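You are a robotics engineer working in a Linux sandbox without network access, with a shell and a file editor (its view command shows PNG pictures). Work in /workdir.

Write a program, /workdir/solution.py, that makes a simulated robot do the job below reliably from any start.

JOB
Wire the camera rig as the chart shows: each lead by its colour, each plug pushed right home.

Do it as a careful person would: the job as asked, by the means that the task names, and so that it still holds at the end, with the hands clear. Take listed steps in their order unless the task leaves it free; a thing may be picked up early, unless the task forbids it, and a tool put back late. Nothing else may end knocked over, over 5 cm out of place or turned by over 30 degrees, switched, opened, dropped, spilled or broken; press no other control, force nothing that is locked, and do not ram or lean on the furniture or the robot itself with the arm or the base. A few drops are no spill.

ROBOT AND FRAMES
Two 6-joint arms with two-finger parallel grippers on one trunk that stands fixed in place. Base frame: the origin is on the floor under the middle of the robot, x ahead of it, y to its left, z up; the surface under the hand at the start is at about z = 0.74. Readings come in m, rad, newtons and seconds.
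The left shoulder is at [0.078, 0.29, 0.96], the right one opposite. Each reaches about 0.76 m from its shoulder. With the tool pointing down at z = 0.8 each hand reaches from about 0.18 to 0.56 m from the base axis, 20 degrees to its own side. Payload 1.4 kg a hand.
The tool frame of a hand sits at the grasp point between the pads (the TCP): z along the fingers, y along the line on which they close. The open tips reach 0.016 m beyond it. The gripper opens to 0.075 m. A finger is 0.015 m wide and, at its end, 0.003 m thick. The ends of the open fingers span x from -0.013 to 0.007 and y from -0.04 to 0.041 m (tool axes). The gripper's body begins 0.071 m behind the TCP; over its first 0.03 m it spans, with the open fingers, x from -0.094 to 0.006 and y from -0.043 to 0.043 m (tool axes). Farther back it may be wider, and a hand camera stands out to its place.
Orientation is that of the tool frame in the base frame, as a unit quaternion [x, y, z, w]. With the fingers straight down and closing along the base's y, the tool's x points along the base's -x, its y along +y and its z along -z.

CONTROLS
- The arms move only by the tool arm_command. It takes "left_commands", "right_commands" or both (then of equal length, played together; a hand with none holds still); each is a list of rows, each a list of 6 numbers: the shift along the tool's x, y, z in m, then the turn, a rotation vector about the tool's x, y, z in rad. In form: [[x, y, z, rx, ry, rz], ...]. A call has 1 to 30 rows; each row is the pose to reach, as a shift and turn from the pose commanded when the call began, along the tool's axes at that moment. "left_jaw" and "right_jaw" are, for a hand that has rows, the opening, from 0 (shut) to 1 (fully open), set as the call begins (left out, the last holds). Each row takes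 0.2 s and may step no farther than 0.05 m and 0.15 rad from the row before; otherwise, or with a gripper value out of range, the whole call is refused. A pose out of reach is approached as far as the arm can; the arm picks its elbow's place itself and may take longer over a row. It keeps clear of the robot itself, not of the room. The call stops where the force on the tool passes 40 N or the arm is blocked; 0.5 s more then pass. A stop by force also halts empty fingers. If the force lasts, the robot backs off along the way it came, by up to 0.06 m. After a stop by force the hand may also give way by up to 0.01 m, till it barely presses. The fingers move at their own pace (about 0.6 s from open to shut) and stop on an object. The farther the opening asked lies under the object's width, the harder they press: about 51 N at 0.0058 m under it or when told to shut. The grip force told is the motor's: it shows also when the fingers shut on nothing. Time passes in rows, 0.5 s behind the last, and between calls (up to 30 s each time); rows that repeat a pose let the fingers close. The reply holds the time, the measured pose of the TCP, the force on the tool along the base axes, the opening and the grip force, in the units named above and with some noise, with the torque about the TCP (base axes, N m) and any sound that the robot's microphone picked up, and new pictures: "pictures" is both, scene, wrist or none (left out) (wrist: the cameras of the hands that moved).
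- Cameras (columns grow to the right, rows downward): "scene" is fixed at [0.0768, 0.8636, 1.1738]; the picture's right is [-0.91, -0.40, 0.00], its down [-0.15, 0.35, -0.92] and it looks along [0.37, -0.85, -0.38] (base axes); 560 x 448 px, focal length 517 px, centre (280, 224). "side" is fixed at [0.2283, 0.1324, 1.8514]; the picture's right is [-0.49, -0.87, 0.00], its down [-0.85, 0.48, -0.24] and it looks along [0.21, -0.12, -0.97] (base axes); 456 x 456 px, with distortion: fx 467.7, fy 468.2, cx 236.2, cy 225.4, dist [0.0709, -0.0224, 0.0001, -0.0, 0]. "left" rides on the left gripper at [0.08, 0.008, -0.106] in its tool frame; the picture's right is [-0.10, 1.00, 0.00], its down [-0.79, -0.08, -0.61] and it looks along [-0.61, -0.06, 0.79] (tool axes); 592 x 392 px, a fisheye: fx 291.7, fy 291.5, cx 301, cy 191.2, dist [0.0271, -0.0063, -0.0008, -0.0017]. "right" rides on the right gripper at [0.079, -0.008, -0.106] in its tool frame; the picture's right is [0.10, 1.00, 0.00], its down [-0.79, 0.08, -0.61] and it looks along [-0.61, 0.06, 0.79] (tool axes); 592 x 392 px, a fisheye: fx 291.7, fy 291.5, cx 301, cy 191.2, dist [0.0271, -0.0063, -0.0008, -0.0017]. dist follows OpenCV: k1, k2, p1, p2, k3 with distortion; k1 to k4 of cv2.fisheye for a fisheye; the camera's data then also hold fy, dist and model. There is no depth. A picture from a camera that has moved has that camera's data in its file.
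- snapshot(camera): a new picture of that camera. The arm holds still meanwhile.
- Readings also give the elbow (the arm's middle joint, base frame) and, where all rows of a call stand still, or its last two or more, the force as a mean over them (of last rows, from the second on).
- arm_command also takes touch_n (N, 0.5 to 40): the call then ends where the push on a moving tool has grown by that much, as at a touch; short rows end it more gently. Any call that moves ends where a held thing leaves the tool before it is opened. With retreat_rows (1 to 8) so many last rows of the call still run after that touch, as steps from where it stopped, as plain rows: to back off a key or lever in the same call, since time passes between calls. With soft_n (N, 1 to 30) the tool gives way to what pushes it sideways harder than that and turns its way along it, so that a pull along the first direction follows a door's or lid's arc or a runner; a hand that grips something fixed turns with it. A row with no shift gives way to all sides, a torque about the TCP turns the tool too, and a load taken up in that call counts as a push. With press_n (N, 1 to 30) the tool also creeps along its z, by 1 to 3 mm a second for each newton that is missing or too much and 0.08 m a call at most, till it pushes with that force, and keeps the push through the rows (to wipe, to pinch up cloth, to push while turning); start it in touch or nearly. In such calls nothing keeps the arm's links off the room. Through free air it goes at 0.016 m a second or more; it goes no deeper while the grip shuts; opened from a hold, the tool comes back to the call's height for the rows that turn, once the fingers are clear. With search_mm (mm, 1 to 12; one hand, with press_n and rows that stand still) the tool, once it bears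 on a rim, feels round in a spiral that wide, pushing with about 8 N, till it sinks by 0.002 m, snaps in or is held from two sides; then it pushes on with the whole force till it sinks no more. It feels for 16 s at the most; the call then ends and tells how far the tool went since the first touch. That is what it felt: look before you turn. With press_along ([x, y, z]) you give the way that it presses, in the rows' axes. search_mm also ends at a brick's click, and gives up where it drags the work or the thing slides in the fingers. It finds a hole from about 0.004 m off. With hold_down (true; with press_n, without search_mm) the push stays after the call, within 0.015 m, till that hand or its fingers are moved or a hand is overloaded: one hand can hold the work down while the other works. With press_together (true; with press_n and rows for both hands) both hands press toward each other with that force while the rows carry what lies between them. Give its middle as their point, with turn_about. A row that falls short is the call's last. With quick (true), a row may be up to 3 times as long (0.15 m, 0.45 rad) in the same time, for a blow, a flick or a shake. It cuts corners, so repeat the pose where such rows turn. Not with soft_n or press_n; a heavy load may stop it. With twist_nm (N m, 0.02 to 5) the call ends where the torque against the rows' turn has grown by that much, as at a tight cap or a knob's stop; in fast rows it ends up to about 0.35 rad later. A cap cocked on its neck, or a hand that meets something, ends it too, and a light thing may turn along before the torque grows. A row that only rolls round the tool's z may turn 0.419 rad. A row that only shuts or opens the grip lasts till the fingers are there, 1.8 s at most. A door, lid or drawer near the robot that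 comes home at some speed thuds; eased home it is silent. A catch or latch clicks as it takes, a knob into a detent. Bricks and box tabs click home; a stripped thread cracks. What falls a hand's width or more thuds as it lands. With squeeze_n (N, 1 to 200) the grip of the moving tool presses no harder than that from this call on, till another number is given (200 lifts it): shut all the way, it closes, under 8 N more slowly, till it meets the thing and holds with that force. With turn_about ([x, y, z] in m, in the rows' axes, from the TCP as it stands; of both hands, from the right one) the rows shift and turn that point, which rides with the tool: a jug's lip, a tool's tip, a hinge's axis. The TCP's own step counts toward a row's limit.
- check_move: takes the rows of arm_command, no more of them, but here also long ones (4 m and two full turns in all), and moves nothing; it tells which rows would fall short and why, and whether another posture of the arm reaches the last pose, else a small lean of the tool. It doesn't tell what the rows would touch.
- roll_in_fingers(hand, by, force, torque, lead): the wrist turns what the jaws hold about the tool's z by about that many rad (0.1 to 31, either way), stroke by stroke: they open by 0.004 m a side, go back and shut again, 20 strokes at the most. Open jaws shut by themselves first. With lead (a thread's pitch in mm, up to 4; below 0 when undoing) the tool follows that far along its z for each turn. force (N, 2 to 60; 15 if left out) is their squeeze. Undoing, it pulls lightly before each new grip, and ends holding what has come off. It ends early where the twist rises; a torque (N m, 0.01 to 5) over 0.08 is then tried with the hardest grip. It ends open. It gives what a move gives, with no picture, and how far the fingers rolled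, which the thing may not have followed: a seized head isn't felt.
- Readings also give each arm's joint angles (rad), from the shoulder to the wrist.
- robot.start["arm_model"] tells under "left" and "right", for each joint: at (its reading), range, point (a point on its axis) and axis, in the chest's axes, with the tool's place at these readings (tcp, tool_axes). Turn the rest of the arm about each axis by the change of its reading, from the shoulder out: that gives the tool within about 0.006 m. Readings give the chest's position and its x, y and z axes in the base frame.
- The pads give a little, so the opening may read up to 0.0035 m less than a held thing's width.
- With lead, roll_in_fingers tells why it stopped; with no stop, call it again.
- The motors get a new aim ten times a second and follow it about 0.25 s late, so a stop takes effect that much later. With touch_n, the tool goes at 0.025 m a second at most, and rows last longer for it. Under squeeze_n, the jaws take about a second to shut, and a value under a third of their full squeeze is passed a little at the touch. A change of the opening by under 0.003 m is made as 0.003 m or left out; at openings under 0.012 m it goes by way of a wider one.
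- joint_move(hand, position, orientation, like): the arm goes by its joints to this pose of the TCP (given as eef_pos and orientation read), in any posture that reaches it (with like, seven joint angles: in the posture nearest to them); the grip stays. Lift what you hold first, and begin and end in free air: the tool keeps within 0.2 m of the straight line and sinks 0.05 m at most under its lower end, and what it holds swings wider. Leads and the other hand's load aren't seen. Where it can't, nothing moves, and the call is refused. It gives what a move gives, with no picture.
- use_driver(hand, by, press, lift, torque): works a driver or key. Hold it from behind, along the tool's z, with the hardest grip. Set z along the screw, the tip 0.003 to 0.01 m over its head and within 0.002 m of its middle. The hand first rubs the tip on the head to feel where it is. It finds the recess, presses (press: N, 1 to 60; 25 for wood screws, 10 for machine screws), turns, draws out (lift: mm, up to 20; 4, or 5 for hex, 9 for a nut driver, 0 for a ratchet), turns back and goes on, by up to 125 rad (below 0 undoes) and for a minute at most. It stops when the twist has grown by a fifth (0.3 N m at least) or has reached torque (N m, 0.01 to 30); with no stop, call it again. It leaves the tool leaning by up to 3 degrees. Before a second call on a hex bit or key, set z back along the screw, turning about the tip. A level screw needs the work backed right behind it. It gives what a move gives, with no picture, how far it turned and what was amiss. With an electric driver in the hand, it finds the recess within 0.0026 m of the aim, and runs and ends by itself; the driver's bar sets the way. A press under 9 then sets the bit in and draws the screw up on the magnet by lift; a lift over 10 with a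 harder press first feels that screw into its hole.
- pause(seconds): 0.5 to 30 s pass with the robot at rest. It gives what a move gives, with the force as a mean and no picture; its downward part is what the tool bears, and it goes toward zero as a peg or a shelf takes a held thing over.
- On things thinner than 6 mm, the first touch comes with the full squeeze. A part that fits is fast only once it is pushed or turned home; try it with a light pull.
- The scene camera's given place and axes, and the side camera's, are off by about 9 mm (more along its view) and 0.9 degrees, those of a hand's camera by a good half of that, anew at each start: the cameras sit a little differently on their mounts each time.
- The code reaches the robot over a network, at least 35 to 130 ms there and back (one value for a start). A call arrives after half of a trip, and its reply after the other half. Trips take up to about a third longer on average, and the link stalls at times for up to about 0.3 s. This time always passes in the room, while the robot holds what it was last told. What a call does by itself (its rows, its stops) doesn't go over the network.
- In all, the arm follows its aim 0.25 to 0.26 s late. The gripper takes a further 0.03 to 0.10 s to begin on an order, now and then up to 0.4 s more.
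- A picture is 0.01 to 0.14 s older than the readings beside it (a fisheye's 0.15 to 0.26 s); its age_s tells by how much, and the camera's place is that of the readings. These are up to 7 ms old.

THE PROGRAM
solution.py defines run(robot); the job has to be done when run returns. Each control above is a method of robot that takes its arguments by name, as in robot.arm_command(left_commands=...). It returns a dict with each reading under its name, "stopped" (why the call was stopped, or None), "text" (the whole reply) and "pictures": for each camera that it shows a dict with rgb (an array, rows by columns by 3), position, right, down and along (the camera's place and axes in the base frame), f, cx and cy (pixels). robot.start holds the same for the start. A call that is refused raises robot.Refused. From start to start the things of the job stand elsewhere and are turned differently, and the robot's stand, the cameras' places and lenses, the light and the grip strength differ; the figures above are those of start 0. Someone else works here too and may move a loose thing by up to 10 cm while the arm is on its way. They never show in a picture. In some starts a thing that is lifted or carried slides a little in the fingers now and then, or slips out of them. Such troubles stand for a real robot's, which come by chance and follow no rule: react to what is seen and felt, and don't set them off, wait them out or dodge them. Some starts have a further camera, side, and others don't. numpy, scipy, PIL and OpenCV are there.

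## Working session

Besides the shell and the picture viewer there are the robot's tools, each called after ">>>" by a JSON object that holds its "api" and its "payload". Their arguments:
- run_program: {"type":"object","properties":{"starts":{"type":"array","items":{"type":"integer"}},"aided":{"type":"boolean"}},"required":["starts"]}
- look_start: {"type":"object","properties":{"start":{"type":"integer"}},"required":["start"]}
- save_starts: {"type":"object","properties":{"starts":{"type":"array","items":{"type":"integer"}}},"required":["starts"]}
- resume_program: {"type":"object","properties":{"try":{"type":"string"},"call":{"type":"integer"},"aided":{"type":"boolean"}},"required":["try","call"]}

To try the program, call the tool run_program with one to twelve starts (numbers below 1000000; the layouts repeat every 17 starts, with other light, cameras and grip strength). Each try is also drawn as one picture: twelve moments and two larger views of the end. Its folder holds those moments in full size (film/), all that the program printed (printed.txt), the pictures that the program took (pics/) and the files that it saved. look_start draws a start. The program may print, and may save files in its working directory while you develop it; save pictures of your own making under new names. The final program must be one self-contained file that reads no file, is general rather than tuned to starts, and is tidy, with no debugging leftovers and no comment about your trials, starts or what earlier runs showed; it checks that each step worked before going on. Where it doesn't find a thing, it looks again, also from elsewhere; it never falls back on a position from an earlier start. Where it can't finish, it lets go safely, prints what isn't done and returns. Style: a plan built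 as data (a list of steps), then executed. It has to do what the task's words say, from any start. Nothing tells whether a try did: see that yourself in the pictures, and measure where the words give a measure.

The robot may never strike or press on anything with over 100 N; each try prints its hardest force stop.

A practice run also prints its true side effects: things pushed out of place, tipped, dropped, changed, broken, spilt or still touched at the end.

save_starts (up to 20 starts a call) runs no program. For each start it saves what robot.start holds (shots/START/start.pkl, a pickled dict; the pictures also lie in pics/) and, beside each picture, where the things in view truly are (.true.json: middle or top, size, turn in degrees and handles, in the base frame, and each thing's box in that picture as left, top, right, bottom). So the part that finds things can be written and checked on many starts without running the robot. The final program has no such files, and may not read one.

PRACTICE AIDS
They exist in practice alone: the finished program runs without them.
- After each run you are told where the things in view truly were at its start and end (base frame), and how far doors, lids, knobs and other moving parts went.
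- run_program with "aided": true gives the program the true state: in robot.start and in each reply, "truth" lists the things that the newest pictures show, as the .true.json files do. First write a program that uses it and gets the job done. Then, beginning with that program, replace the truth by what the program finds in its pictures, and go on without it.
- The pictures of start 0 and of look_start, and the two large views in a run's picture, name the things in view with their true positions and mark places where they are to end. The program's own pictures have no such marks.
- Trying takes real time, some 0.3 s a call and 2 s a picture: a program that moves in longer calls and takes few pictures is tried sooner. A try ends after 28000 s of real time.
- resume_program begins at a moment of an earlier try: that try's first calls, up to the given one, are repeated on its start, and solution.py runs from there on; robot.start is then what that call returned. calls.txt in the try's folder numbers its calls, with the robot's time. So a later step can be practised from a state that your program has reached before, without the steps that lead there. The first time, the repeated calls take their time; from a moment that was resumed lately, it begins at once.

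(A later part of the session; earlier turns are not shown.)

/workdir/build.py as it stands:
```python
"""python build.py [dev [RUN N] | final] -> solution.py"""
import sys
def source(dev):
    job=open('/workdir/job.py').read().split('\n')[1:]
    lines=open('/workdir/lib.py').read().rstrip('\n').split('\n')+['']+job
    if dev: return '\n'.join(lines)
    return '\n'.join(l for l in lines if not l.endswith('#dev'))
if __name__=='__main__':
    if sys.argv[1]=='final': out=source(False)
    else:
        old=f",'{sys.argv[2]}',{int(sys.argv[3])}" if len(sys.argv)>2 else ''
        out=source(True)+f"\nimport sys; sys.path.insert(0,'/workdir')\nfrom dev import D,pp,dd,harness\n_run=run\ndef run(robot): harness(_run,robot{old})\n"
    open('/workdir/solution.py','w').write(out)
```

View /workdir/v/a.png

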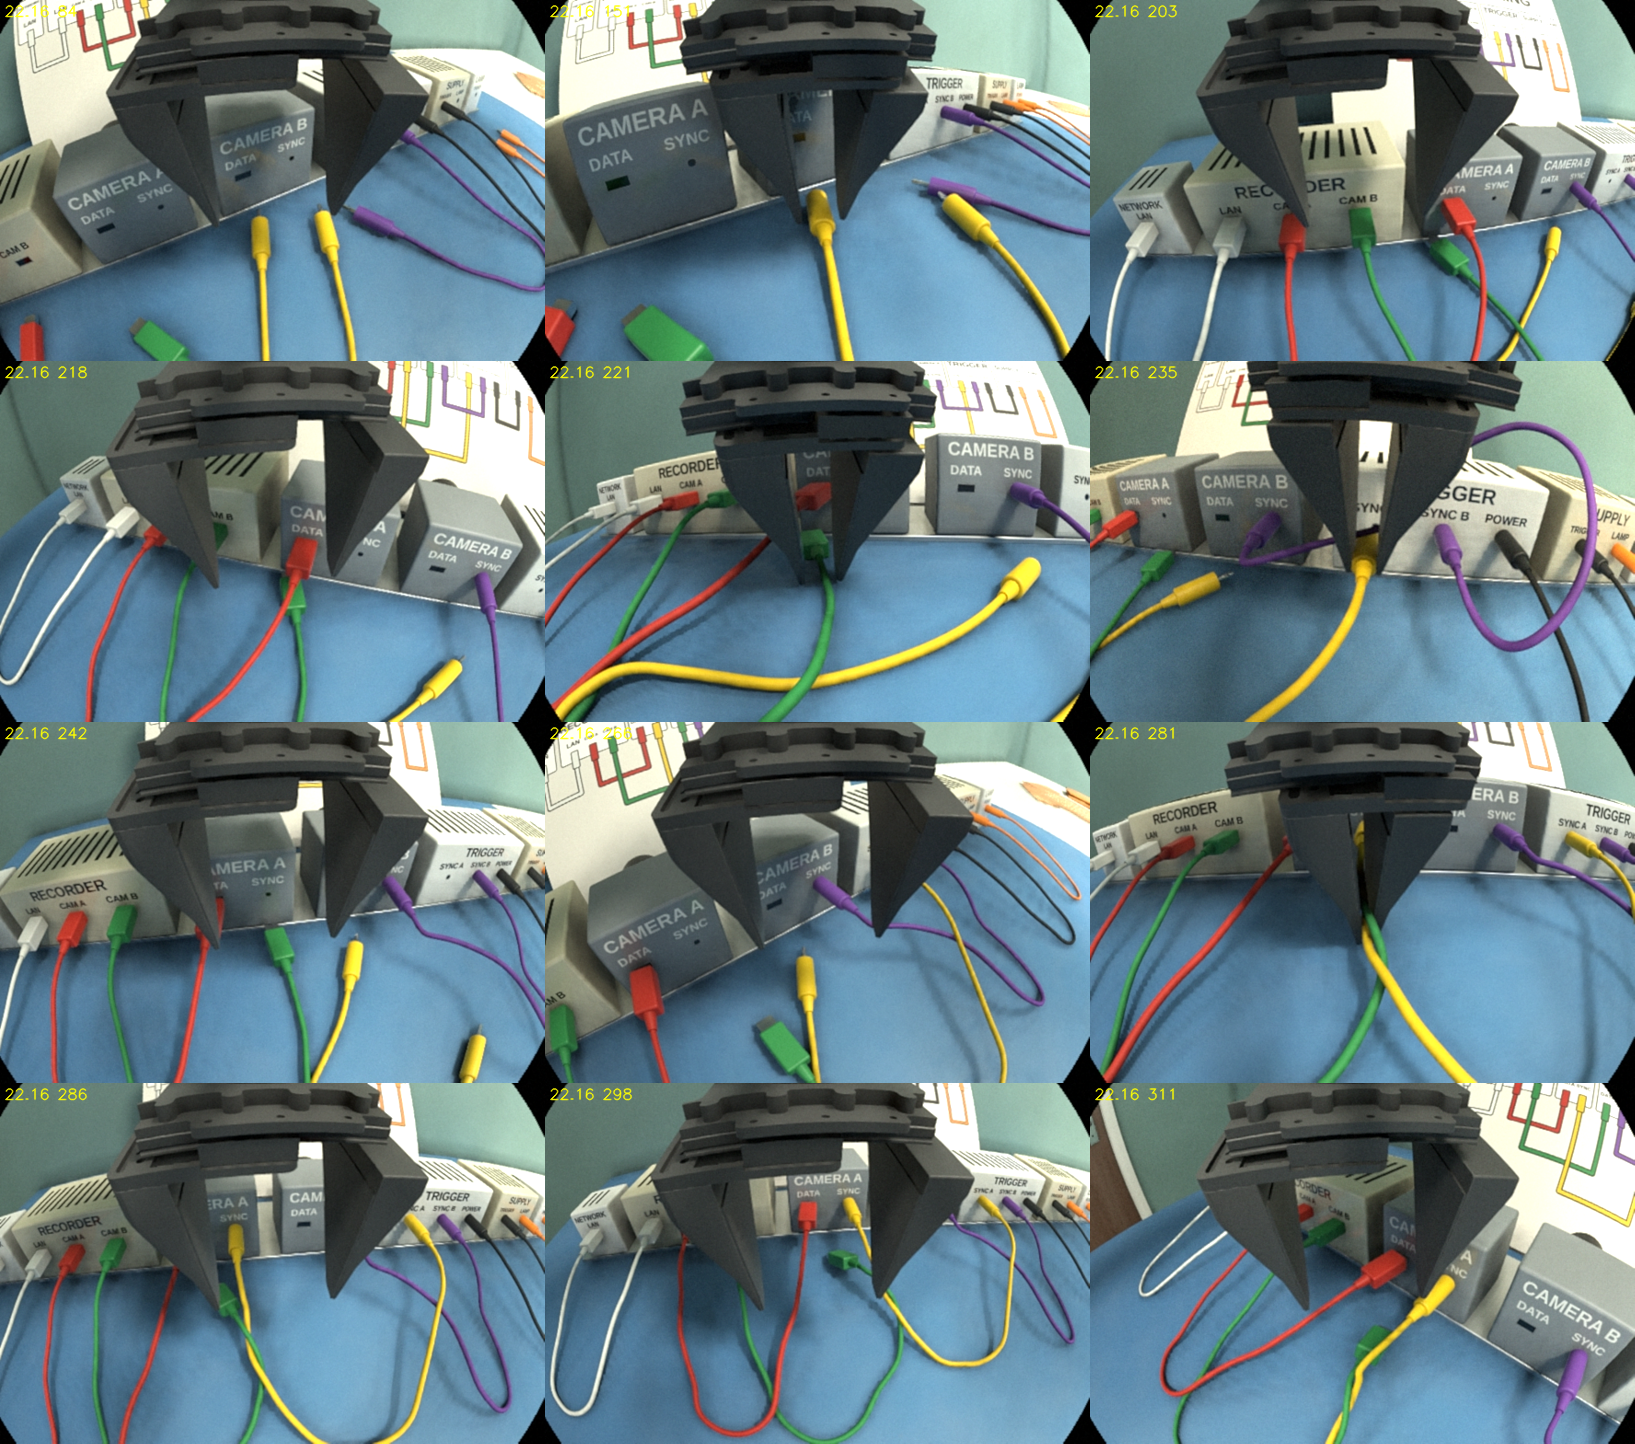

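```bash
cd /workdir && wc -l lib.py job.py dev.py build.py && cat job.py
```

```text
  901 lib.py
  727 job.py
   84 dev.py
   13 build.py
 1725 total
from lib import *  #dev

# -------------------------------------------------------------- loose plugs

TILT = 27 * DEG
HOLD_AT = 23.5 * MM
ON_TABLE = np.diag([0.004, 0.004, 0.0003, 0.005, 0.005, 0.2]) ** 2
BRIGHT = (1.0, 0.0, 0.0)
IN_SOCKET = np.diag([0.004, 0.0008, 0.0006, 0.02, 0.05, 0.03]) ** 2


def socket_pose(socket):
    return Pose((0, SOCKETS[socket][1] * MM, 0))


def spread_about(pose, view, sizes):
    """A covariance from sizes along and across the line of sight to pose, and about pose's axes."""
    ray = (pose.p - view.camera.p) / np.linalg.norm(pose.p - view.camera.p)
    along, across, *turns = np.array(sizes) ** 2
    spread = np.zeros((6, 6))
    spread[:3, :3] = across * np.eye(3) + (along - across) * np.outer(ray, ray)
    spread[3:, 3:] = pose.R @ np.diag(turns) @ pose.R.T
    return spread


def spread_in_hand(pose, view, sizes):
    """A covariance for a held plug: sizes along, up and across the line of sight, and about its axes at the grip."""
    ray = (pose.p - view.camera.p) / np.linalg.norm(pose.p - view.camera.p)
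    up = np.cross(ray, pose.R[:, 1]) / np.linalg.norm(np.cross(ray, pose.R[:, 1]))
    root = np.zeros((6, 6))
    root[:3, :3] = np.c_[ray, up, np.cross(ray, up)] * sizes[:3] * MM
    root[3:, 3:] = pose.R * sizes[3:] * DEG
    root[:3, 3:] = -skew(HOLD_AT * pose.R[:, 0]) @ root[3:, 3:]
    return root @ root.T


def pinched(held):
    """The pose that the pads force on a plug which lay at held in the tool's frame."""
    ahead = held.R[:, 0] * (1, 0, 1) / np.hypot(held.R[0, 0], held.R[2, 0])
    return Pose(held.p * (1, 0, 1), np.c_[ahead, (0, 1, 0), np.cross(ahead, (0, 1, 0))])


def slide(pose, view, axis, by):
    """pose, moved along the line of sight till its coordinate axis has changed by so much."""
    ray = pose.p - view.camera.p
    return pose.shifted(*(ray * by / ray[axis]))


def lattice(xs, ys, z):
    return np.array([(x, y, z) for x in xs for y in ys])


class Grip:
    """A way to take a lead with the fingertips on the table; tool is given in the plug's frame."""

    def __init__(self, shape, spot=Pose((-HOLD_AT, 0, 0)), tilt=TILT, flipped=False, clutter=0.0):
        self.spot, self.tilt, self.flipped, self.clutter = spot, tilt, flipped, clutter
        self.on_body = spot.p[0] > -shape.length
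        self.width = shape.width if self.on_body else 6 * MM
        self.jaw = self.width + (7 * MM if clutter > 0.05 and self.on_body else 11 * MM)
        heading = flat_pose(spot.p, spot.yaw + np.pi * flipped)
        tool = heading @ tool_pose((-10 * MM * np.sin(tilt), 0, 0), 0, tilt)
        self.tool = tool.shifted(z=-shape.height / 2 - (tool @ FINGER)[:, 2].min())


class Plug:
    """A loose plug as it was last seen."""

    def __init__(self, colour, shape, pose, score, ground):
        self.colour, self.shape, self.pose, self.score, self.ground = colour, shape, pose, score, ground
        self.mix, self.lead = PAINTS[colour][1], np.zeros(2)
        self.middle = pose @ np.array([-shape.length / 2, 0, 0])
        self.trail = ground.trail(colour, shape, pose)
        self.beside = ground.view.free.copy()
        for part in shape.parts:
            hull = cv2.convexHull(ground.view.project(pose @ part).round().astype(np.int32))
            cv2.fillConvexPoly(self.beside, hull, 0)
            cv2.polylines(self.beside, [hull], True, 0, 4)
        self.grip = Grip(shape, clutter=self.clutter(Pose((-HOLD_AT, 0, 0)), shape.width))
        top = ground.view.paints_at(pose @ lattice(np.arange(-30, -2) * MM, (-0.002, 0.002), shape.height / 2))
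        neutral = (COLOURS.index("white"), COLOURS.index("black"), BARE, -1)
        self.covered = float((~np.isin(top, (COLOURS.index(colour), *neutral))).mean())
        around = ground.view.paints_at(pose @ lattice(np.arange(-40, 20, 3) * MM, (-0.025, -0.016, 0.016, 0.025), 0))
        self.on_table = (around == BARE).sum() > 0.25 * (around >= 0).sum()

    def clutter(self, spot, width):
        """The share of the room for the fingers at spot that is taken by other things."""
        gaps = width / 2 + np.arange(1.5, 9) * MM
        room = self.pose @ spot @ lattice(np.arange(-8, 8.1, 1.5) * MM, np.r_[gaps, -gaps], 0)
        room[:, 2] = TABLE_Z + 2.5 * MM
        view = self.ground.view
        shown = sample(self.beside, view.project(room), cv2.INTER_NEAREST) > 0
        return float((shown & (view.paints_at(room) != BARE)).sum() / max(shown.sum(), len(room) / 2))

    def gone_in(self, view):
        """Whether a view shows the bare table where the plug lay."""
        body = self.pose @ lattice(np.arange(-30, -1) * MM, (-0.003, 0, 0.003), 0)
        return (view.paints_at(body) == BARE).mean() > 0.5

    def grips(self):
        """The ways to take hold of the plug or its cord, in order to move it."""
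        spots = [(Pose((-back * MM, 0, 0)), self.shape.width) for back in (10, 17, 24, 29)]
        spots += [(Pose((-43 * MM, 0, 0)), 8 * MM)] + [(self.pose.inv() @ pose, 7 * MM) for pose in self.trail]
        for spot, width in spots:
            clutter = self.clutter(spot, width)
            for tilt, flipped in itertools.product(np.array([-12, 8, 24, 35]) * DEG, (False, True)):
                yield Grip(self.shape, spot, tilt, flipped, clutter)


# ------------------------------------------------------------------- the job

WIRING = {
    "white": ("NETWORK/LAN", "RECORDER/LAN"),
    "red": ("RECORDER/CAM A", "CAMERA A/DATA"),
    "green": ("RECORDER/CAM B", "CAMERA B/DATA"),
    "yellow": ("CAMERA A/SYNC", "TRIGGER/SYNC A"),
    "purple": ("CAMERA B/SYNC", "TRIGGER/SYNC B"),
    "black": ("TRIGGER/POWER", "SUPPLY/TRIGGER"),
    "orange": ("SUPPLY/LAMP", "LAMP/POWER"),
}
CLEAR_Z = 0.04
CARRY_Z = 0.02
# x and z of the tool, its tilt and its opening, for looks at the table
LOOKOUTS = [(-0.17, 0.09, 0, 0.0), (-0.09, 0.04, 15, 0.075), (-0.24, 0.10, -15, 0.0), (-0.12, 0.04, 32, 0.075)]
# where the nose is aimed, try by try, in mm to the left of and above a socket's middle
AIMS = [(0, 0.4), (0, 0.4), (0, -0.8), (0, 1.6), (1.3, 0.4), (-1.3, 0.4), (0, -2), (0, 2.8)]
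# newtons, row by row
FEEL = (4, 7.5, 7.5)
PUSHES = [(10, 20, 30, 25, 11, 3, 3), (11, 23, 33, 26, 12, 3, 3), (12, 25, 36, 26, 12, 3, 3)]


class Setback(Exception):
    """A step that did not work out."""


class Job:
    """The state of the work. Its steps may give further steps, which are then taken first."""

    def __init__(self, robot):
        self.robot, self.front = robot, Front()
        self.hands = {side: Hand(robot, side, self.front) for side in ("left", "right")}
        self.wiring = {socket: colour for colour, ends in WIRING.items() for socket in ends}
        self.shapes = {colour: Shape(SOCKETS[socket][0]) for socket, colour in self.wiring.items()}
        self.loose, self.awkward = [], set()
        self.seated, self.snapped, self.proud = set(), set(), set()
        self.tries, self.searches, self.checks = dict.fromkeys(self.wiring, 0), dict.fromkeys(WIRING, 0), 0
        self.tried_spots, self.checked = [], False
        self.hand = None

    # ---- moving about

    def use(self, side):
        """Makes the hand of a side the working one, with the other one out of its way."""
        if self.hand and self.hand.side != side:
            self.park(self.hand.side)
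        self.hand = self.hands[side]
        return self.hand

    def go(self, *waypoints, **options):
        view = self.hand.move(*waypoints, **options)
        if self.hand.stopped:
            raise Setback("the arm met something")
        return view

    def look(self, *waypoints, **options):
        return self.settle(self.go(*waypoints, look=True, **options))

    def settle(self, view):
        """Places a view by the rig's lettering, with the known plugs left out."""
        for socket in self.seated:
            view.cover(self.shapes[self.wiring[socket]], socket_pose(socket))
        if self.hand.load:
            view.cover(self.hand.load.shape, self.hand.tool @ self.hand.load.held)
        before = view.camera  #dev
        self.hand.sight(view)
        view.jump = dd(view.camera.minus(before))  #dev
        return view

    def route(self, goal):
        """Waypoints to goal that pass over everything on the table."""
        here = self.hand.tool
        rise = [here.shifted(z=CLEAR_Z - here.p[2])] if here.p[2] < CLEAR_Z - 0.008 else []
        drop = [goal.shifted(z=CLEAR_Z - goal.p[2])] if goal.p[2] < CLEAR_Z - 0.008 else []
        return rise + drop + [goal]

    def sides_near(self, y):
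        """Both sides, first the one that is nearer to a place along the rig."""
        place = self.hands["left"].base.inv() @ np.array([0, y, 0])
        return ("left", "right") if place[1] > 0 else ("right", "left")

    def clearance(self, points):
        """How far points stay from the devices and the seated plugs."""
        boxes = [((0.1, 0, -0.011), (0.1, 0.42, 0.05))]
        for socket in self.seated:
            shape, y = self.shapes[self.wiring[socket]], socket_pose(socket).p[1]
            boxes += [((-0.016, y, -0.001), (0.017, shape.width / 2, shape.height / 2 + 0.001)),
                      ((-0.040, y, -0.002), (0.008, 0.005, 0.006))]
        middles, halves = np.array(boxes).transpose(1, 0, 2)
        gaps = abs(points[:, None] - middles) - halves
        return (np.linalg.norm(gaps.clip(0), axis=2) + gaps.max(2).clip(None, 0)).min()

    def allows(self, side, plug, grip):
        """Whether a hand can take a grip without touching the devices or the seated plugs."""
        tool = plug.pose @ grip.tool
        return (abs(tool.yaw) < 110 * DEG and self.clearance(tool @ gripper_points(grip.jaw)) > 0.0025
                and self.hands[side].reaches(tool))

    # ---- keeping track of the plugs

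    def missing(self, colour):
        """How many plugs of a colour are still to be plugged in."""
        return sum(self.wiring[socket] == colour for socket in self.wiring.keys() - self.seated)

    def lying(self, colour):
        return [plug for plug in self.loose if plug.colour == colour]

    def note(self, view):
        """Brings the list of loose plugs up to date from a view; gives those that it shows."""
        ground, fresh = Ground(view), []
        for colour, shape in self.shapes.items():
            lenient = self.searches[colour] > 1
            for score, pose in ground.plugs(colour, shape) if self.missing(colour) else ():
                pose, agreeing = shape.fit(view, PAINTS[colour][1], pose, ON_TABLE, reaches=(3, 2, 1.5))
                plug = Plug(colour, shape, flat_pose(pose.p, pose.yaw), score, ground)
                plain = ground.shows(shape, pose) and score > 0.55 and agreeing > 0.4
                if plug.on_table and (plain and (len(plug.trail) > 1 or score > 0.7) or lenient and len(plug.trail) > 3):
                    fresh.append(plug)
        older = [plug for plug in self.loose if not plug.gone_in(view)]
        self.loose = []
        for plug in sorted(fresh, key=lambda plug: -plug.score) + older:
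            apart = all(np.linalg.norm(plug.middle - other.middle) > 0.011 for other in self.loose)
            if apart and len(self.lying(plug.colour)) < self.missing(plug.colour):
                self.loose.append(plug)
        D.keep('note', view, [(p.shape, p.pose) for p in self.loose], f"{view.patches} {view.jump}", ' '.join(f"{p.colour[:2]}({p.pose.p[0]*1e3:.0f},{p.pose.p[1]*1e3:.0f},{p.pose.yaw/DEG:.0f} s{p.score:.2f} c{p.grip.clutter:.2f} v{p.covered:.2f} t{len(p.trail)})" for p in fresh))  #dev
        return [plug for plug in fresh if plug in self.loose]

    def plug_in(self, view, socket):
        """The pose of the plug that is seen in a socket, or None."""
        colour, hole = self.wiring[socket], socket_pose(socket)
        shape = self.shapes[colour]
        mix = BRIGHT if colour == "white" else PAINTS[colour][1]
        fits = [shape.fit(view, mix, hole.shifted(-out), IN_SOCKET, reaches=(4, 3, 2, 1.5)) for out in (0, 0.006)]
        pose, agreeing = max(fits, key=lambda fit: fit[1] + 4 * fit[0].p[0].clip(None, 0))
        body = view.paints_at(pose @ lattice(np.arange(-29, -3) * MM, (-0.003, 0, 0.003), 0.003))
        boot = view.paints_at(pose @ lattice(np.arange(-48, -40) * MM, (-0.001, 0, 0.001), 0))
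        share = (boot != BARE).mean() if colour == "white" else (body == COLOURS.index(colour)).mean()
        D.keep('seat', view, [(shape, pose)], socket, view.patches, pp(hole.inv() @ pose), round(agreeing, 2), round(share, 2), np.array([f[0].p[0] * 1e3 for f in fits]))  #dev
        return pose if share > 0.5 and agreeing > (0.5 if colour == "white" else 0.3) else None

    def home(self, socket, pose):
        """Whether a plug that is seen at pose is right in its socket."""
        return pose is not None and pose.p[0] > (-0.003 if socket in self.snapped else -0.0018)

    # ---- choosing what to do

    def fitter(self, plug, socket):
        """The side that can take a plug as it lies and put it into socket, or None."""
        hole = socket_pose(socket)
        for side in self.sides_near((2 * hole.p[1] + plug.middle[1]) / 3):
            if self.allows(side, plug, plug.grip) and self.hands[side].reaches(hole @ plug.grip.tool, 0.025):
                return side

    def cost(self, plug, socket):
        """How unpromising it is to put plug into socket next."""
        y, half_done = socket_pose(socket).p[1], self.missing(plug.colour) == 1
        cost = 4 * plug.grip.clutter + 8 * plug.covered + 0.6 * self.tries[socket] - 0.5 * half_done
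        cost += 2 * abs(plug.middle[1] - y) - 3 * plug.middle[0] * (not half_done)
        for other in self.loose:
            x, aside = -other.middle[0], other.middle[1] - y
            if other is not plug:
                cost += np.interp(x, (0.06, 0.12, 0.22), (2.0, 1.0, 0.3)) * np.exp(-(aside / (0.02 + 0.1 * x)) ** 2)
        for other, end in itertools.product(self.lying(plug.colour), WIRING[plug.colour]):
            cost += 1.2 * ((plug.middle[1] - other.middle[1]) * (y - socket_pose(end).p[1]) < 0)
        return cost

    def tow_grip(self, plug):
        """The best side and grip for moving a plug to a handier place."""
        def cost(grip):
            spot, heading = plug.pose @ grip.spot.p, (plug.pose @ grip.tool).yaw
            tried = sum(np.linalg.norm(spot - other) < 0.01 for other in self.tried_spots)
            return (4 * grip.clutter + 8 * abs(grip.spot.p[0] + HOLD_AT) + 0.3 * (not grip.on_body) + 0.5 * tried
                    + 0.4 * abs(grip.tilt - 20 * DEG) + 0.15 * heading ** 2)

        for grip in sorted(plug.grips(), key=cost):
            for side in self.sides_near(plug.middle[1]):
                if self.allows(side, plug, grip):
                    return side, grip
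        raise Setback("there is no way to take hold of the plug")

    def free_place(self, plug, socket, least):
        """A clear place for the held plug, at least so far from where it lay; the pose of the plug there."""
< truncated lines 298-473 >
..., turn = sight(view, pose, 0.004)
            if miss[2] > 0.009 and hand.force[2] > 5 and (attempt or abs(miss[1]) < room):
                break
            if miss[2] < 0.003:
                pose, miss, turn = sight(view, slide(pose, view, 2, miss[2]), 0.0002)
            if miss[2] < (0.003 if exact else 0.006) and abs(miss[1]) < room and -0.005 < miss[0] < 0.003 and abs(turn) < 6 * DEG:
                break
            lead[2] -= 0.002 * (miss[2] > 0.003 and hand.force[2] < 4)
        if miss[2] > (0.003 if exact else 0.007) or abs(miss[1]) > room + 0.002 or abs(miss[0]) > 0.006:
            self.awkward.add(plug.colour)
            raise Setback("the fingers do not get down beside the plug")
        view = self.settle(hand.send([hand.aim] * 6, jaw=0.0, look=True))
        D.say('width', hand.width, hand.reply[hand.side + '_grasp_force'])  #dev
        if not -0.005 < hand.width - grip.width < (0.0005 if exact else 0.004):
            self.awkward.add(plug.colour)
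            raise Setback("the grip is not on the plug alone")
        plug.held, plug.taken, plug.socket, hand.load = hand.tool.inv() @ pose, grip, socket, plug
        self.loose.remove(plug)
        if exact:
            self.measure_grip(view, slide(pose, view, 2, hand.tool.minus(pose @ grip.tool)[2]))

    def measure_grip(self, view, pose):
        """Finds how a plug that was just taken, and still lies on the table, sits in the fingers."""
        tool, plug = self.hand.tool, self.hand.load
        expected = tool @ pinched(tool.inv() @ pose)
        pose, agreeing = plug.shape.fit(view, plug.mix, expected, spread_in_hand(expected, view, (0.2, 2, 0.5, 0.6, 0.5, 1)))
        rear, _ = plug.shape.rear().fit(view, BRIGHT, pose, spread_in_hand(pose, view, (0.2, 1, 0.3, 0.3, 0.3, 0.3)), (3, 2, 1.5))
        plug.held, plug.rear = tool.inv() @ pose, pose.inv() @ rear
        D.keep('held', view, [(plug.shape, pose)], view.patches, dd(pose.minus(expected)), round(agreeing, 2), round(_, 2), 'nominal', pp(plug.grip.tool @ plug.held))  #dev
        if agreeing < 0.45:
            raise Setback("the plug is not to be made out in the fingers")

    def way_out(self):
        """Waypoints that draw the held plug clear of the rig and raise it for carrying."""
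        here, plug = self.hand.tool, self.hand.load
        outline = here @ plug.held @ np.vstack(plug.shape.parts)
        back, low = -0.056 - outline[:, 0].max(), outline[:, 2].mean() < -0.02
        overhead = any(self.clearance(outline * (1, 1, 0) + (0, 0, z)) < 0.008 for z in (-0.004, 0.004))
        ways = [here.shifted(min(back, 0), 0, 0.004 * low)] if overhead else []
        if plug.taken.on_body:
            ways.append(here.shifted(min(back, 0), 0, CARRY_Z - (here @ plug.held).p[2]))
        return ways

    def tool_for(self, socket, depth, aside):
        """The tool's pose at which the held plug's nose is so deep in a socket, and so far off its middle."""
        plug = self.hand.load
        return socket_pose(socket).shifted(depth - plug.shape.nose, *aside) @ plug.held.inv()

    def nose_offset(self, socket):
        plug = self.hand.load
        return self.hand.tool @ plug.held @ np.array([plug.shape.nose, 0, 0]) - socket_pose(socket).p

    def land(self, socket, waypoints, depth, aim, press=None):
        """Brings the nose straight to a point before a socket, and learns by how much to lead it next time."""
        plug = self.hand.load
        run_in = [self.tool_for(socket, depth - back, aim + plug.lead) for back in (0.004, 0)]
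        view = self.hand.land(*waypoints, *run_in, press=press)
        if self.hand.stopped:
            raise Setback("the arm met something")
        lag = self.nose_offset(socket)[1:] - aim  #dev
        plug.lead = np.clip(plug.lead - 0.75 * (self.nose_offset(socket)[1:] - aim), -0.005, 0.005)
        self.check_grip(self.settle(view))
        D.say('land', aim * 1e3, 'lag', lag * 1e3, 'lead', plug.lead * 1e3, 'nose', self.nose_offset(socket) * 1e3, self.hand.force)  #dev
        return view

    def carry(self, socket):
        """Brings the held plug before its socket."""
        way = [self.tool_for(socket, x, (0, z)) for x, z in ((-0.045, CARRY_Z), (-0.02, 0.012), (-0.018, 0))]
        self.land(socket, self.way_out() + way, -0.008, MM * np.array(AIMS[0]))

    def check_grip(self, view):
        """Looks whether the plug has slid in the fingers, and follows it if it has."""
        hand, plug = self.hand, self.hand.load
        if hand.width < plug.shape.width - 0.005:
            raise Setback("the plug slipped out")
        expected, nose = hand.tool @ plug.held, np.array([plug.shape.nose, 0, 0])
        if plug.colour == "white":
            # Only its rear shows against the pale devices: enough to notice a slip, but not to follow it.
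            spread = spread_in_hand(expected, view, (0.2, 3, 0.3, 0.3, 0.3, 0.3))
            pose, agreeing = plug.shape.rear().fit(view, BRIGHT, expected @ plug.rear, spread)
            shift = np.linalg.norm(pose.p - (expected @ plug.rear).p)
            D.keep('grip', view, [(plug.shape.rear(), pose)], view.patches, view.jump, 'rear', round(shift * 1e3, 1), round(agreeing, 2), hand.width, D.truth(hand, plug.colour))  #dev
            if agreeing < 0.35 or shift > 0.0009:
                raise Setback("the plug has shifted in the fingers")
            return
        spread = spread_in_hand(expected, view, (0.2, 1, 0.3, 0.5, 1.5, 0.7))
        pose, agreeing = plug.shape.fit(view, plug.mix, expected, spread, (3, 2, 1.5, 1.5))
        narrow = agreeing  #dev
        if agreeing < 0.75:
            spread, pivot = spread_in_hand(expected, view, (0.3, 4, 0.3, 0.5, 8, 0.7)), Pose((-HOLD_AT, 0, 0))
            starts = [expected @ pivot @ Pose((0, 0, z * MM), rotation((0, pitch * DEG, 0))) @ pivot.inv()
                      for z in (-5, -2.5, 0, 2.5, 5) for pitch in (-12, -6, 0, 6, 12)]
            fits = [plug.shape.fit(view, plug.mix, expected, spread, (4, 3, 2, 1.5), start) for start in starts]
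            pose, agreeing = max([(pose, agreeing + 0.1)] + fits, key=lambda fit: fit[1])
        D.keep('grip', view, [(plug.shape, pose)], view.patches, view.jump, 'change', dd(pose.minus(expected)), round(narrow, 2), round(agreeing, 2), hand.width, D.truth(hand, plug.colour))  #dev
        if np.linalg.norm(pose @ nose - expected @ nose) > 0.0004:
            plug.held = hand.tool.inv() @ pose
        off = (plug.held @ plug.grip.tool).minus(Pose())
        if agreeing < 0.5 or np.linalg.norm(off[:3]) > 0.011 or np.linalg.norm(off[3:]) > 10 * DEG:
            raise Setback("the plug has shifted in the fingers")

    def push(self, socket, forces):
        """Presses the held plug along its socket with one force after another; gives how deep the nose is then."""
        hand = self.hand
        newton, rest = hand.lead_for(np.array([1.0, 0, 0]), socket_pose(socket).p), hand.q - hand.sag
        view = self.settle(hand.send([rest + force * newton for force in forces], quick=True, look=True))
        D.keep('push', view, [(hand.load.shape, hand.tool @ hand.load.held)], max(forces), view.patches, view.jump, 'nose', self.nose_offset(socket) * 1e3, pp(hand.tool @ hand.load.held)[3:], hand.force, D.truth(hand, hand.load.colour), hand.sounds, str(hand.stopped)[11:16])  #dev
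        return self.nose_offset(socket)[0]

    def drive(self, socket):
        """Pushes the entered plug, harder each time, till it is heard and seen to be home; tells whether it is."""
        hand, snapped = self.hand, False
        for forces in PUSHES:
            short = hand.load.shape.nose - self.push(socket, forces)
            snapped |= hand.heard("snap", "click")
            if snapped and short < 0.002:
                self.snapped.add(socket)
                return True
            if short > hand.load.shape.nose - 0.0015:
                return False
        return short < (0.0035 if snapped else 0.0015)

    def ease(self):
        """Takes the strain off the arm."""
        hand = self.hand
        rest = hand.motors - hand.sag
        hand.send([hand.aim + (rest - hand.aim) * share for share in (0.5, 0.9, 0.9)])

    def insert(self, socket):
        """Sets the nose on the socket, feels whether it enters, and pushes it home."""
        hand, plug, aims = self.hand, self.hand.load, list(MM * np.array(AIMS))
        hand.heard("snap", "click")
        for landing in range(14):
            depth, *aside = self.nose_offset(socket)
            back = [self.tool_for(socket, -0.004, aside)] if depth > -0.003 else []
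            view = self.land(socket, back, 0.001, aims[0], hand.lead_for(np.array([2.0, 0, 0]), socket_pose(socket).p))
            plug.held = hand.tool.inv() @ slide(hand.tool @ plug.held, view, 0, -self.nose_offset(socket)[0])
            D.say('    miss', self.nose_offset(socket)[1:] * 1e3 - aims[0] * 1e3)  #dev
            if abs(self.nose_offset(socket)[1:] - aims[0]).max() > 0.001 + 0.0001 * landing:
                continue
            depth = self.push(socket, FEEL)
            if depth > 0.0007 and self.drive(socket):
                return
            self.ease()
            if depth > 0.0007 or hand.adrift:
                self.look(self.tool_for(socket, -0.03, self.nose_offset(socket)[1:]), slow=1, press=np.zeros(6))
                if self.nose_offset(socket)[0] > 0:
                    return
                hand.resync()
            aims.pop(0)
            if not aims:
                break
        raise Setback("the plug does not go in")

    def release(self):
        """Opens the fingers without strain and lifts them clear."""
        hand, plug = self.hand, self.hand.load
        self.ease()
        hand.load = None
        hand.send([hand.motors - hand.sag] * 3, jaw=plug.taken.width + 0.012)
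        hand.move(hand.tool.shifted(-0.004, 0, 0.02), hand.tool.shifted(-0.01, 0, CLEAR_Z - hand.tool.p[2]), hold=0)
        hand.resync()

    def put_down(self, least):
        """Lays the held plug on a clear part of the table."""
        hand, plug = self.hand, self.hand.load
        place = self.free_place(plug, plug.socket, least)
        D.say('put down', pp(place))  #dev
        goal = place @ plug.taken.tool
        over = goal.shifted(z=CARRY_Z - place.p[2] if plug.taken.on_body else 0.004)
        hand.move(*self.way_out(), over, goal.shifted(z=0.008), goal, slow=1, press=np.zeros(6))
        plug.pose, plug.middle = place, place @ np.array([-plug.shape.length / 2, 0, 0])
        self.loose.append(plug)

    def look_back(self, plug):
        self.inspect(plug, self.hand.side)

    def confirm(self, socket):
        """Looks whether the plug has stayed in its socket."""
        self.seated.add(socket)
        self.proud.discard(socket)
        view = self.look(tool_pose((-0.055, socket_pose(socket).p[1], 0.05), 0, 22 * DEG), jaw=0.06)
        if not self.home(socket, self.plug_in(view, socket)):
            return [("check", [socket])]
        self.note(view)

    def check_all(self):
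        self.checks, self.checked = self.checks + 1, True
        sockets = list(SOCKETS)[::1 if self.hand and self.hand.side == "left" else -1]
        return [("check", sockets[a:b]) for a, b in ((0, 3), (3, 7), (7, 11), (11, 14))]

    def check(self, sockets):
        """Looks at some neighbouring sockets from above, and again at any whose plug does not seem home."""
        ys = {socket: socket_pose(socket).p[1] for socket in sockets}
        found = {}
        for shift in (None, -0.03, 0.04):
            doubtful = [socket for socket in sockets if not self.home(socket, found.get(socket))]
            doubtful = [socket for socket in doubtful if shift is None or socket in self.seated or found[socket]]
            if not doubtful:
                break
            y = np.mean([ys[socket] for socket in doubtful]) + (shift or 0)
            self.use(self.sides_near(np.mean(list(ys.values())))[0])
            view = self.look(*self.route(tool_pose((-0.015, y, 0.078), 0, 20 * DEG)), jaw=0.0)
            for socket in doubtful:
                found[socket] = self.plug_in(view, socket) or found.get(socket)
        self.seated = (self.seated - set(sockets)) | {socket for socket in sockets if found[socket]}
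        self.snapped &= self.seated
        self.proud = (self.proud - set(sockets)) | {socket for socket in sockets
                                                    if found[socket] and not self.home(socket, found[socket])}
        return [step for socket in sockets if socket in self.proud and self.tries[socket] < 8
                for step in (("press_home", socket, found[socket]), ("release",), ("confirm", socket))]

    def press_home(self, socket, pose):
        """Takes hold of a plug that stands out of its socket and pushes it in."""
        D.say('===== press home', socket, pp(pose))  #dev
        hand, colour = self.use(self.sides_near(pose.p[1])[0]), self.wiring[socket]
        grip, self.checked = Grip(self.shapes[colour]), False
        self.tries[socket] += 2
        goal = flat_pose(pose.p) @ grip.tool
        self.look(*self.route(goal.shifted(z=0.02)), jaw=grip.jaw)
        view = self.look(goal, slow=1)
        hand.send([hand.aim] * 6, jaw=0.0)
        plug = Plug(colour, self.shapes[colour], pose, 1.0, Ground(view))
        plug.held, plug.taken, plug.socket, hand.load = hand.tool.inv() @ flat_pose(pose.p), grip, socket, plug
        self.push(socket, FEEL)
        self.drive(socket)

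    def recover(self):
        """Lets go of whatever is held, on the table, and lifts the hand."""
        hand = self.hand
        if hand and hand.load and hand.width > hand.load.taken.width - 0.005:
            self.ease()
            self.put_down(0.0)
            self.release()
        elif hand:
            hand.load = None
            hand.send([hand.motors - hand.sag] * 3, jaw=min(hand.width + 0.01, 0.075))
            hand.move(hand.tool.shifted(z=max(0, CLEAR_Z - hand.tool.p[2])), hold=0)
            hand.resync()


def run(robot):
    job = Job(robot)
    plan = [("park", "left"),
            ("calibrate", "right"), ("survey", "right"),
            ("calibrate", "left"), ("survey", "left"),
            ("wire",)]
    while plan:
        action, *arguments = plan.pop(0)
        if action == "wire" and len(robot.log) > D.cap: break  #dev
        try:
            plan[:0] = getattr(job, action)(*arguments) or []
        except (Setback, robot.Refused) as setback:
            print(f"{action}: {setback}")
            D.say('SETBACK', action, setback)  #dev
            job.recover()
            plan = [] if action == "calibrate" else plan if action == "survey" else [("wire",)]
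    for side in sorted(job.hands, key=lambda side: job.hands[side] is not job.hand):
        job.park(side)
    undone = [socket for socket in job.wiring if socket not in job.seated - job.proud]
    print("Not plugged in: " + ", ".join(undone) if undone else "All plugs are in.")
```

```bash
cd /workdir && sed -n 295,478p job.py
```

```text
        lines += [socket_pose(end) @ np.array([[0, 0, 0], [-0.11, 0, 0]]) for end in self.seated]
        for line in lines:
            cv2.line(taken, *map(tuple, ground.cells(line).round().astype(int)), 1.0, 12)
        crowd = cv2.blur(taken, (61, 37))
        places = lattice(np.arange(-0.15, -0.064, 0.005), plug.middle[1] + np.arange(-0.2, 0.2, 0.005), 0)
        shifts = places[:, :2] - plug.pose.p[:2]
        costs = 6 * sample(crowd, ground.cells(places - [0.02, 0, 0]), cv2.INTER_NEAREST)
        costs += 6 * np.linalg.norm(shifts, axis=1) + 1.5 * abs(places[:, 1] - socket_pose(socket).p[1])
        costs += 2 * (np.linalg.norm(shifts, axis=1) < least)
        costs += 0 if plug.taken.on_body else 30 * (abs(shifts[:, 1]) + shifts[:, 0]).clip(0)
        fitter = self.hands[self.sides_near(socket_pose(socket).p[1])[0]]
        costs += 20 * (-fitter.sign * places[:, 1] - 0.05).clip(0)
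        for (x, y, _), kept in itertools.product(places[costs.argsort()[:150]], (0, 0.3, 0.6)):
            pose = plug.shape.lying(x, y, kept * plug.pose.yaw)
            tool = pose @ plug.taken.tool
            turn = abs(tool.yaw - (plug.pose @ plug.taken.tool).yaw)
            clear = self.clearance(tool @ gripper_points(plug.taken.jaw)) > 0.004
            if turn < 170 * DEG and clear and hand.reaches(tool) and fitter.reaches(flat_pose(pose.p) @ plug.grip.tool):
                return pose
        return plug.pose

    # ---- steps: getting ready

    def park(self, side):
        hand = self.hand = self.hands[side]
        hand.move(*self.route(hand.base @ tool_pose((0.33, 0.42 * hand.sign, 0.97), 0, 10 * DEG)), hold=0)
        self.hand = None

    def calibrate(self, side):
        """Finds how the hand's camera sits, and where the rig stands."""
        hand = self.use(side)
        nominal = hand.mount  #dev
        for x, y, tilt in ((0.38, 0.2, 20), (0.36, 0.3, 8), (0.33, 0.13, 28)):
            shots = []
            for jaw in (0.075, 0.052, 0.03):
                self.go(tool_pose((x, y * hand.sign, 0.86), 0, tilt * DEG), jaw=jaw, hold=4, look=True)
                shots.append((hand.reply["pictures"][side], hand.width))
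            mount, agreeing = fit_mount(shots, hand.mount)
            if agreeing > 0.7:
                break
        if agreeing < 0.5:
            raise Setback("the fingers are not to be made out")
        hand.mount = mount
        view = hand.view(shots[-1][0])
        others = [(0.40, 0.12, 0.85, 28), (0.37, 0.28, 0.85, 22), (0.44, 0.2, 0.88, 20), (0.35, 0.1, 0.84, 25)]
        while not hand.find_rig(view):
            if not others:
                raise Setback("the rig is not in view")
            x, y, z, tilt = others.pop(0)
            view = self.go(tool_pose((x, y * hand.sign, z), 0, tilt * DEG), jaw=0.0, look=True)
        D.keep('rig', view, [], side, 'mount', dd(hand.mount.minus(nominal)), round(agreeing, 2), view.patches, pp(hand.base.inv()))  #dev
        for y in (0.33, 0.08):
            view = self.look(tool_pose((-0.11, y * hand.sign, 0.04), 0, 25 * DEG))
            D.keep('cal', view, [], view.patches, view.jump)  #dev

    def survey(self, side):
        for y in (0.06, 0.18, 0.30, 0.42):
            self.look_out(y * self.hands[side].sign, LOOKOUTS[0], side)

    def look_out(self, y, lookout, side=None):
        x, z, tilt, jaw = lookout
        goal, side = tool_pose((x, y, z), 0, tilt * DEG), side or self.sides_near(y)[0]
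        if self.hands[side].reaches(goal):
            self.use(side)
            self.note(self.look(*self.route(goal), jaw=jaw))

    # ---- steps: wiring

    def wire(self):
        """Chooses the next piece of work, till all plugs are in or nothing is left to try."""
        popped = any([hand.heard("pop") for hand in self.hands.values()])
        if popped:
            self.snapped.clear()
        open_sockets = [socket for socket in self.wiring if socket not in self.seated and self.tries[socket] < 8]
        lost = [colour for colour in WIRING if len(self.lying(colour)) < self.missing(colour) and self.searches[colour] < 4]
        choices = [(self.cost(plug, socket), socket, plug)
                   for socket in open_sockets for plug in self.lying(self.wiring[socket])]
        if self.checks < 8 and (popped or not (choices or lost or self.checked)):
            return [("check_all",), ("wire",)]
        if lost and (not choices or not self.searches[lost[0]]):
            return [("search", lost[0]), ("wire",)]
        if choices:
            _, socket, plug = min(choices, key=lambda choice: choice[:2])
            return [("approach", plug, socket), ("wire",)]

    def search(self, colour):
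        """Looks from one place after another till the plugs of a colour are accounted for."""
        self.searches[colour] += 1
        D.say('===== search', colour)  #dev
        middle = np.mean([socket_pose(socket).p[1] for socket in WIRING[colour]]) + 0.03 * (self.searches[colour] - 1)
        for lookout in LOOKOUTS:
            for y in sorted(middle + np.arange(-2, 3) * 0.09, key=lambda y: y * self.hand.sign if self.hand else y)[::-1]:
                self.look_out(y, lookout)
                if len(self.lying(colour)) == self.missing(colour):
                    return
        return [("check_all",)]

    def inspect(self, plug, side):
        """Looks at a plug from close by; gives it as it is found there."""
        hand = self.use(side)
        for _ in range(3):
            x, y = np.clip(plug.middle[0] - 0.015, -0.2, -0.065), plug.middle[1]
            goals = [tool_pose((x, y, CLEAR_Z), share * np.clip(plug.pose.yaw, -0.9, 0.9), tilt * DEG)
                     for tilt in (12, 0, -12) for share in (1, 0.5, 0)]
            goal = next((goal for goal in goals if hand.reaches(goal)), tool_pose((-0.1, y, 0.07)))
            view = self.look(*self.route(goal), jaw=0.06)
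            shifts = {other: np.linalg.norm(other.middle - plug.middle)
                      for other in self.note(view) if other.colour == plug.colour}
            nearest = min(shifts, key=shifts.get, default=None)
            unseen = plug in self.loose
            if unseen:
                self.loose.remove(plug)
            if nearest and shifts[nearest] < 0.025:
                return nearest
            plug = Plug(plug.colour, plug.shape, plug.pose, 0.0, Ground(view))
            if unseen and len(plug.trail) > 3:
                self.loose.append(plug)
                self.awkward.add(plug.colour)
                return plug
            if not nearest:
                break
            plug = nearest
        raise Setback("the plug is not where it was")

    def approach(self, plug, socket):
        """Plans the work on one plug: into its socket if it lies handy, else first to a better place."""
        y = socket_pose(socket).p[1]
        self.tries[socket] += 1
        self.checked = False
        D.say('=====', plug.colour, socket, pp(plug.pose), 'try', self.tries[socket])  #dev
        for other in self.loose:
            if other is not plug and other.pose.p[0] > -0.045 and abs(other.middle[1] - y) < 0.025 and self.tries[socket] < 3:
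                return self.tow(self.inspect(other, self.sides_near(y)[0]), WIRING[other.colour][0])
        plug = self.inspect(plug, self.fitter(plug, socket) or self.sides_near(plug.middle[1])[0])
        side = self.fitter(plug, socket)
        untidy = (plug.grip.clutter > 0.3 or plug.covered > 0.1) and self.tries[socket] % 3 != 0
        if not side or untidy or plug.colour in self.awkward:
            return self.tow(plug, socket)
        return [("pick", plug, plug.grip, side, socket), ("carry", socket), ("insert", socket), ("release",),
                ("confirm", socket)]

    def tow(self, plug, socket):
        self.awkward.discard(plug.colour)
        side, grip = self.tow_grip(plug)
        self.tried_spots.append(plug.pose @ grip.spot.p)
        D.say('tow', plug.colour, side, pp(grip.spot), round(grip.tilt / DEG), grip.flipped, round(grip.clutter, 2))  #dev
        return [("pick", plug, grip, side, socket), ("put_down", 0.03), ("release",), ("look_back", plug)]

    def pick(self, plug, grip, side, socket):
        """Lowers the fingers round a plug or its cord till they touch the table, and shuts them."""
        hand, shape, pose, exact = self.use(side), plug.shape, plug.pose, grip is plug.grip
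        room, lead = (grip.jaw - grip.width) / 2, np.zeros(3)

        def sight(view, pose, depth):
            spread = spread_about(pose, view, (depth, 0.004, 0.01, 0.01, 0.1))
            seen, agreeing = shape.fit(view, plug.mix, pose, spread)
            D.keep('pick', view, [(shape, seen)], view.patches, view.jump, 'plug', pp(seen), round(agreeing, 2), 'off', dd(hand.tool.minus(seen @ grip.tool)), hand.force)  #dev
            if agreeing < 0.4 and exact:
                raise Setback("the plug is not under the hand")
            pose = flat_pose(seen.p, seen.yaw) if agreeing > 0.4 and grip.on_body else pose
            miss = hand.tool.minus(pose @ grip.tool)
            return pose, (pose @ grip.spot).R.T @ miss[:3], miss[5]

        for _ in range(4):
            view = self.look(*self.route(pose @ grip.tool.shifted(z=0.022)), jaw=grip.jaw)
            pose, miss, turn = sight(view, pose, 0.004)
            if abs(miss[1]) < 0.004 and abs(miss[0]) < 0.01 and abs(turn) < 5 * DEG:
                break
        for attempt in range(4):
            goal = (pose @ grip.tool).shifted(*lead)
            view = self.look(goal.shifted(z=0.012), goal.shifted(z=-0.004), slow=1, press=np.zeros(6))
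            lead = lead - 0.6 * np.clip(hand.tool.p - (pose @ grip.tool).p, -0.006, 0.006) * (1, 1, 0)
            pose, miss, turn = sight(view, pose, 0.004)
            if miss[2] > 0.009 and hand.force[2] > 5 and (attempt or abs(miss[1]) < room):
                break
            if miss[2] < 0.003:
                pose, miss, turn = sight(view, slide(pose, view, 2, miss[2]), 0.0002)
            if miss[2] < (0.003 if exact else 0.006) and abs(miss[1]) < room and -0.005 < miss[0] < 0.003 and abs(turn) < 6 * DEG:
                break
            lead[2] -= 0.002 * (miss[2] > 0.003 and hand.force[2] < 4)
        if miss[2] > (0.003 if exact else 0.007) or abs(miss[1]) > room + 0.002 or abs(miss[0]) > 0.006:
            self.awkward.add(plug.colour)
            raise Setback("the fingers do not get down beside the plug")
        view = self.settle(hand.send([hand.aim] * 6, jaw=0.0, look=True))
```

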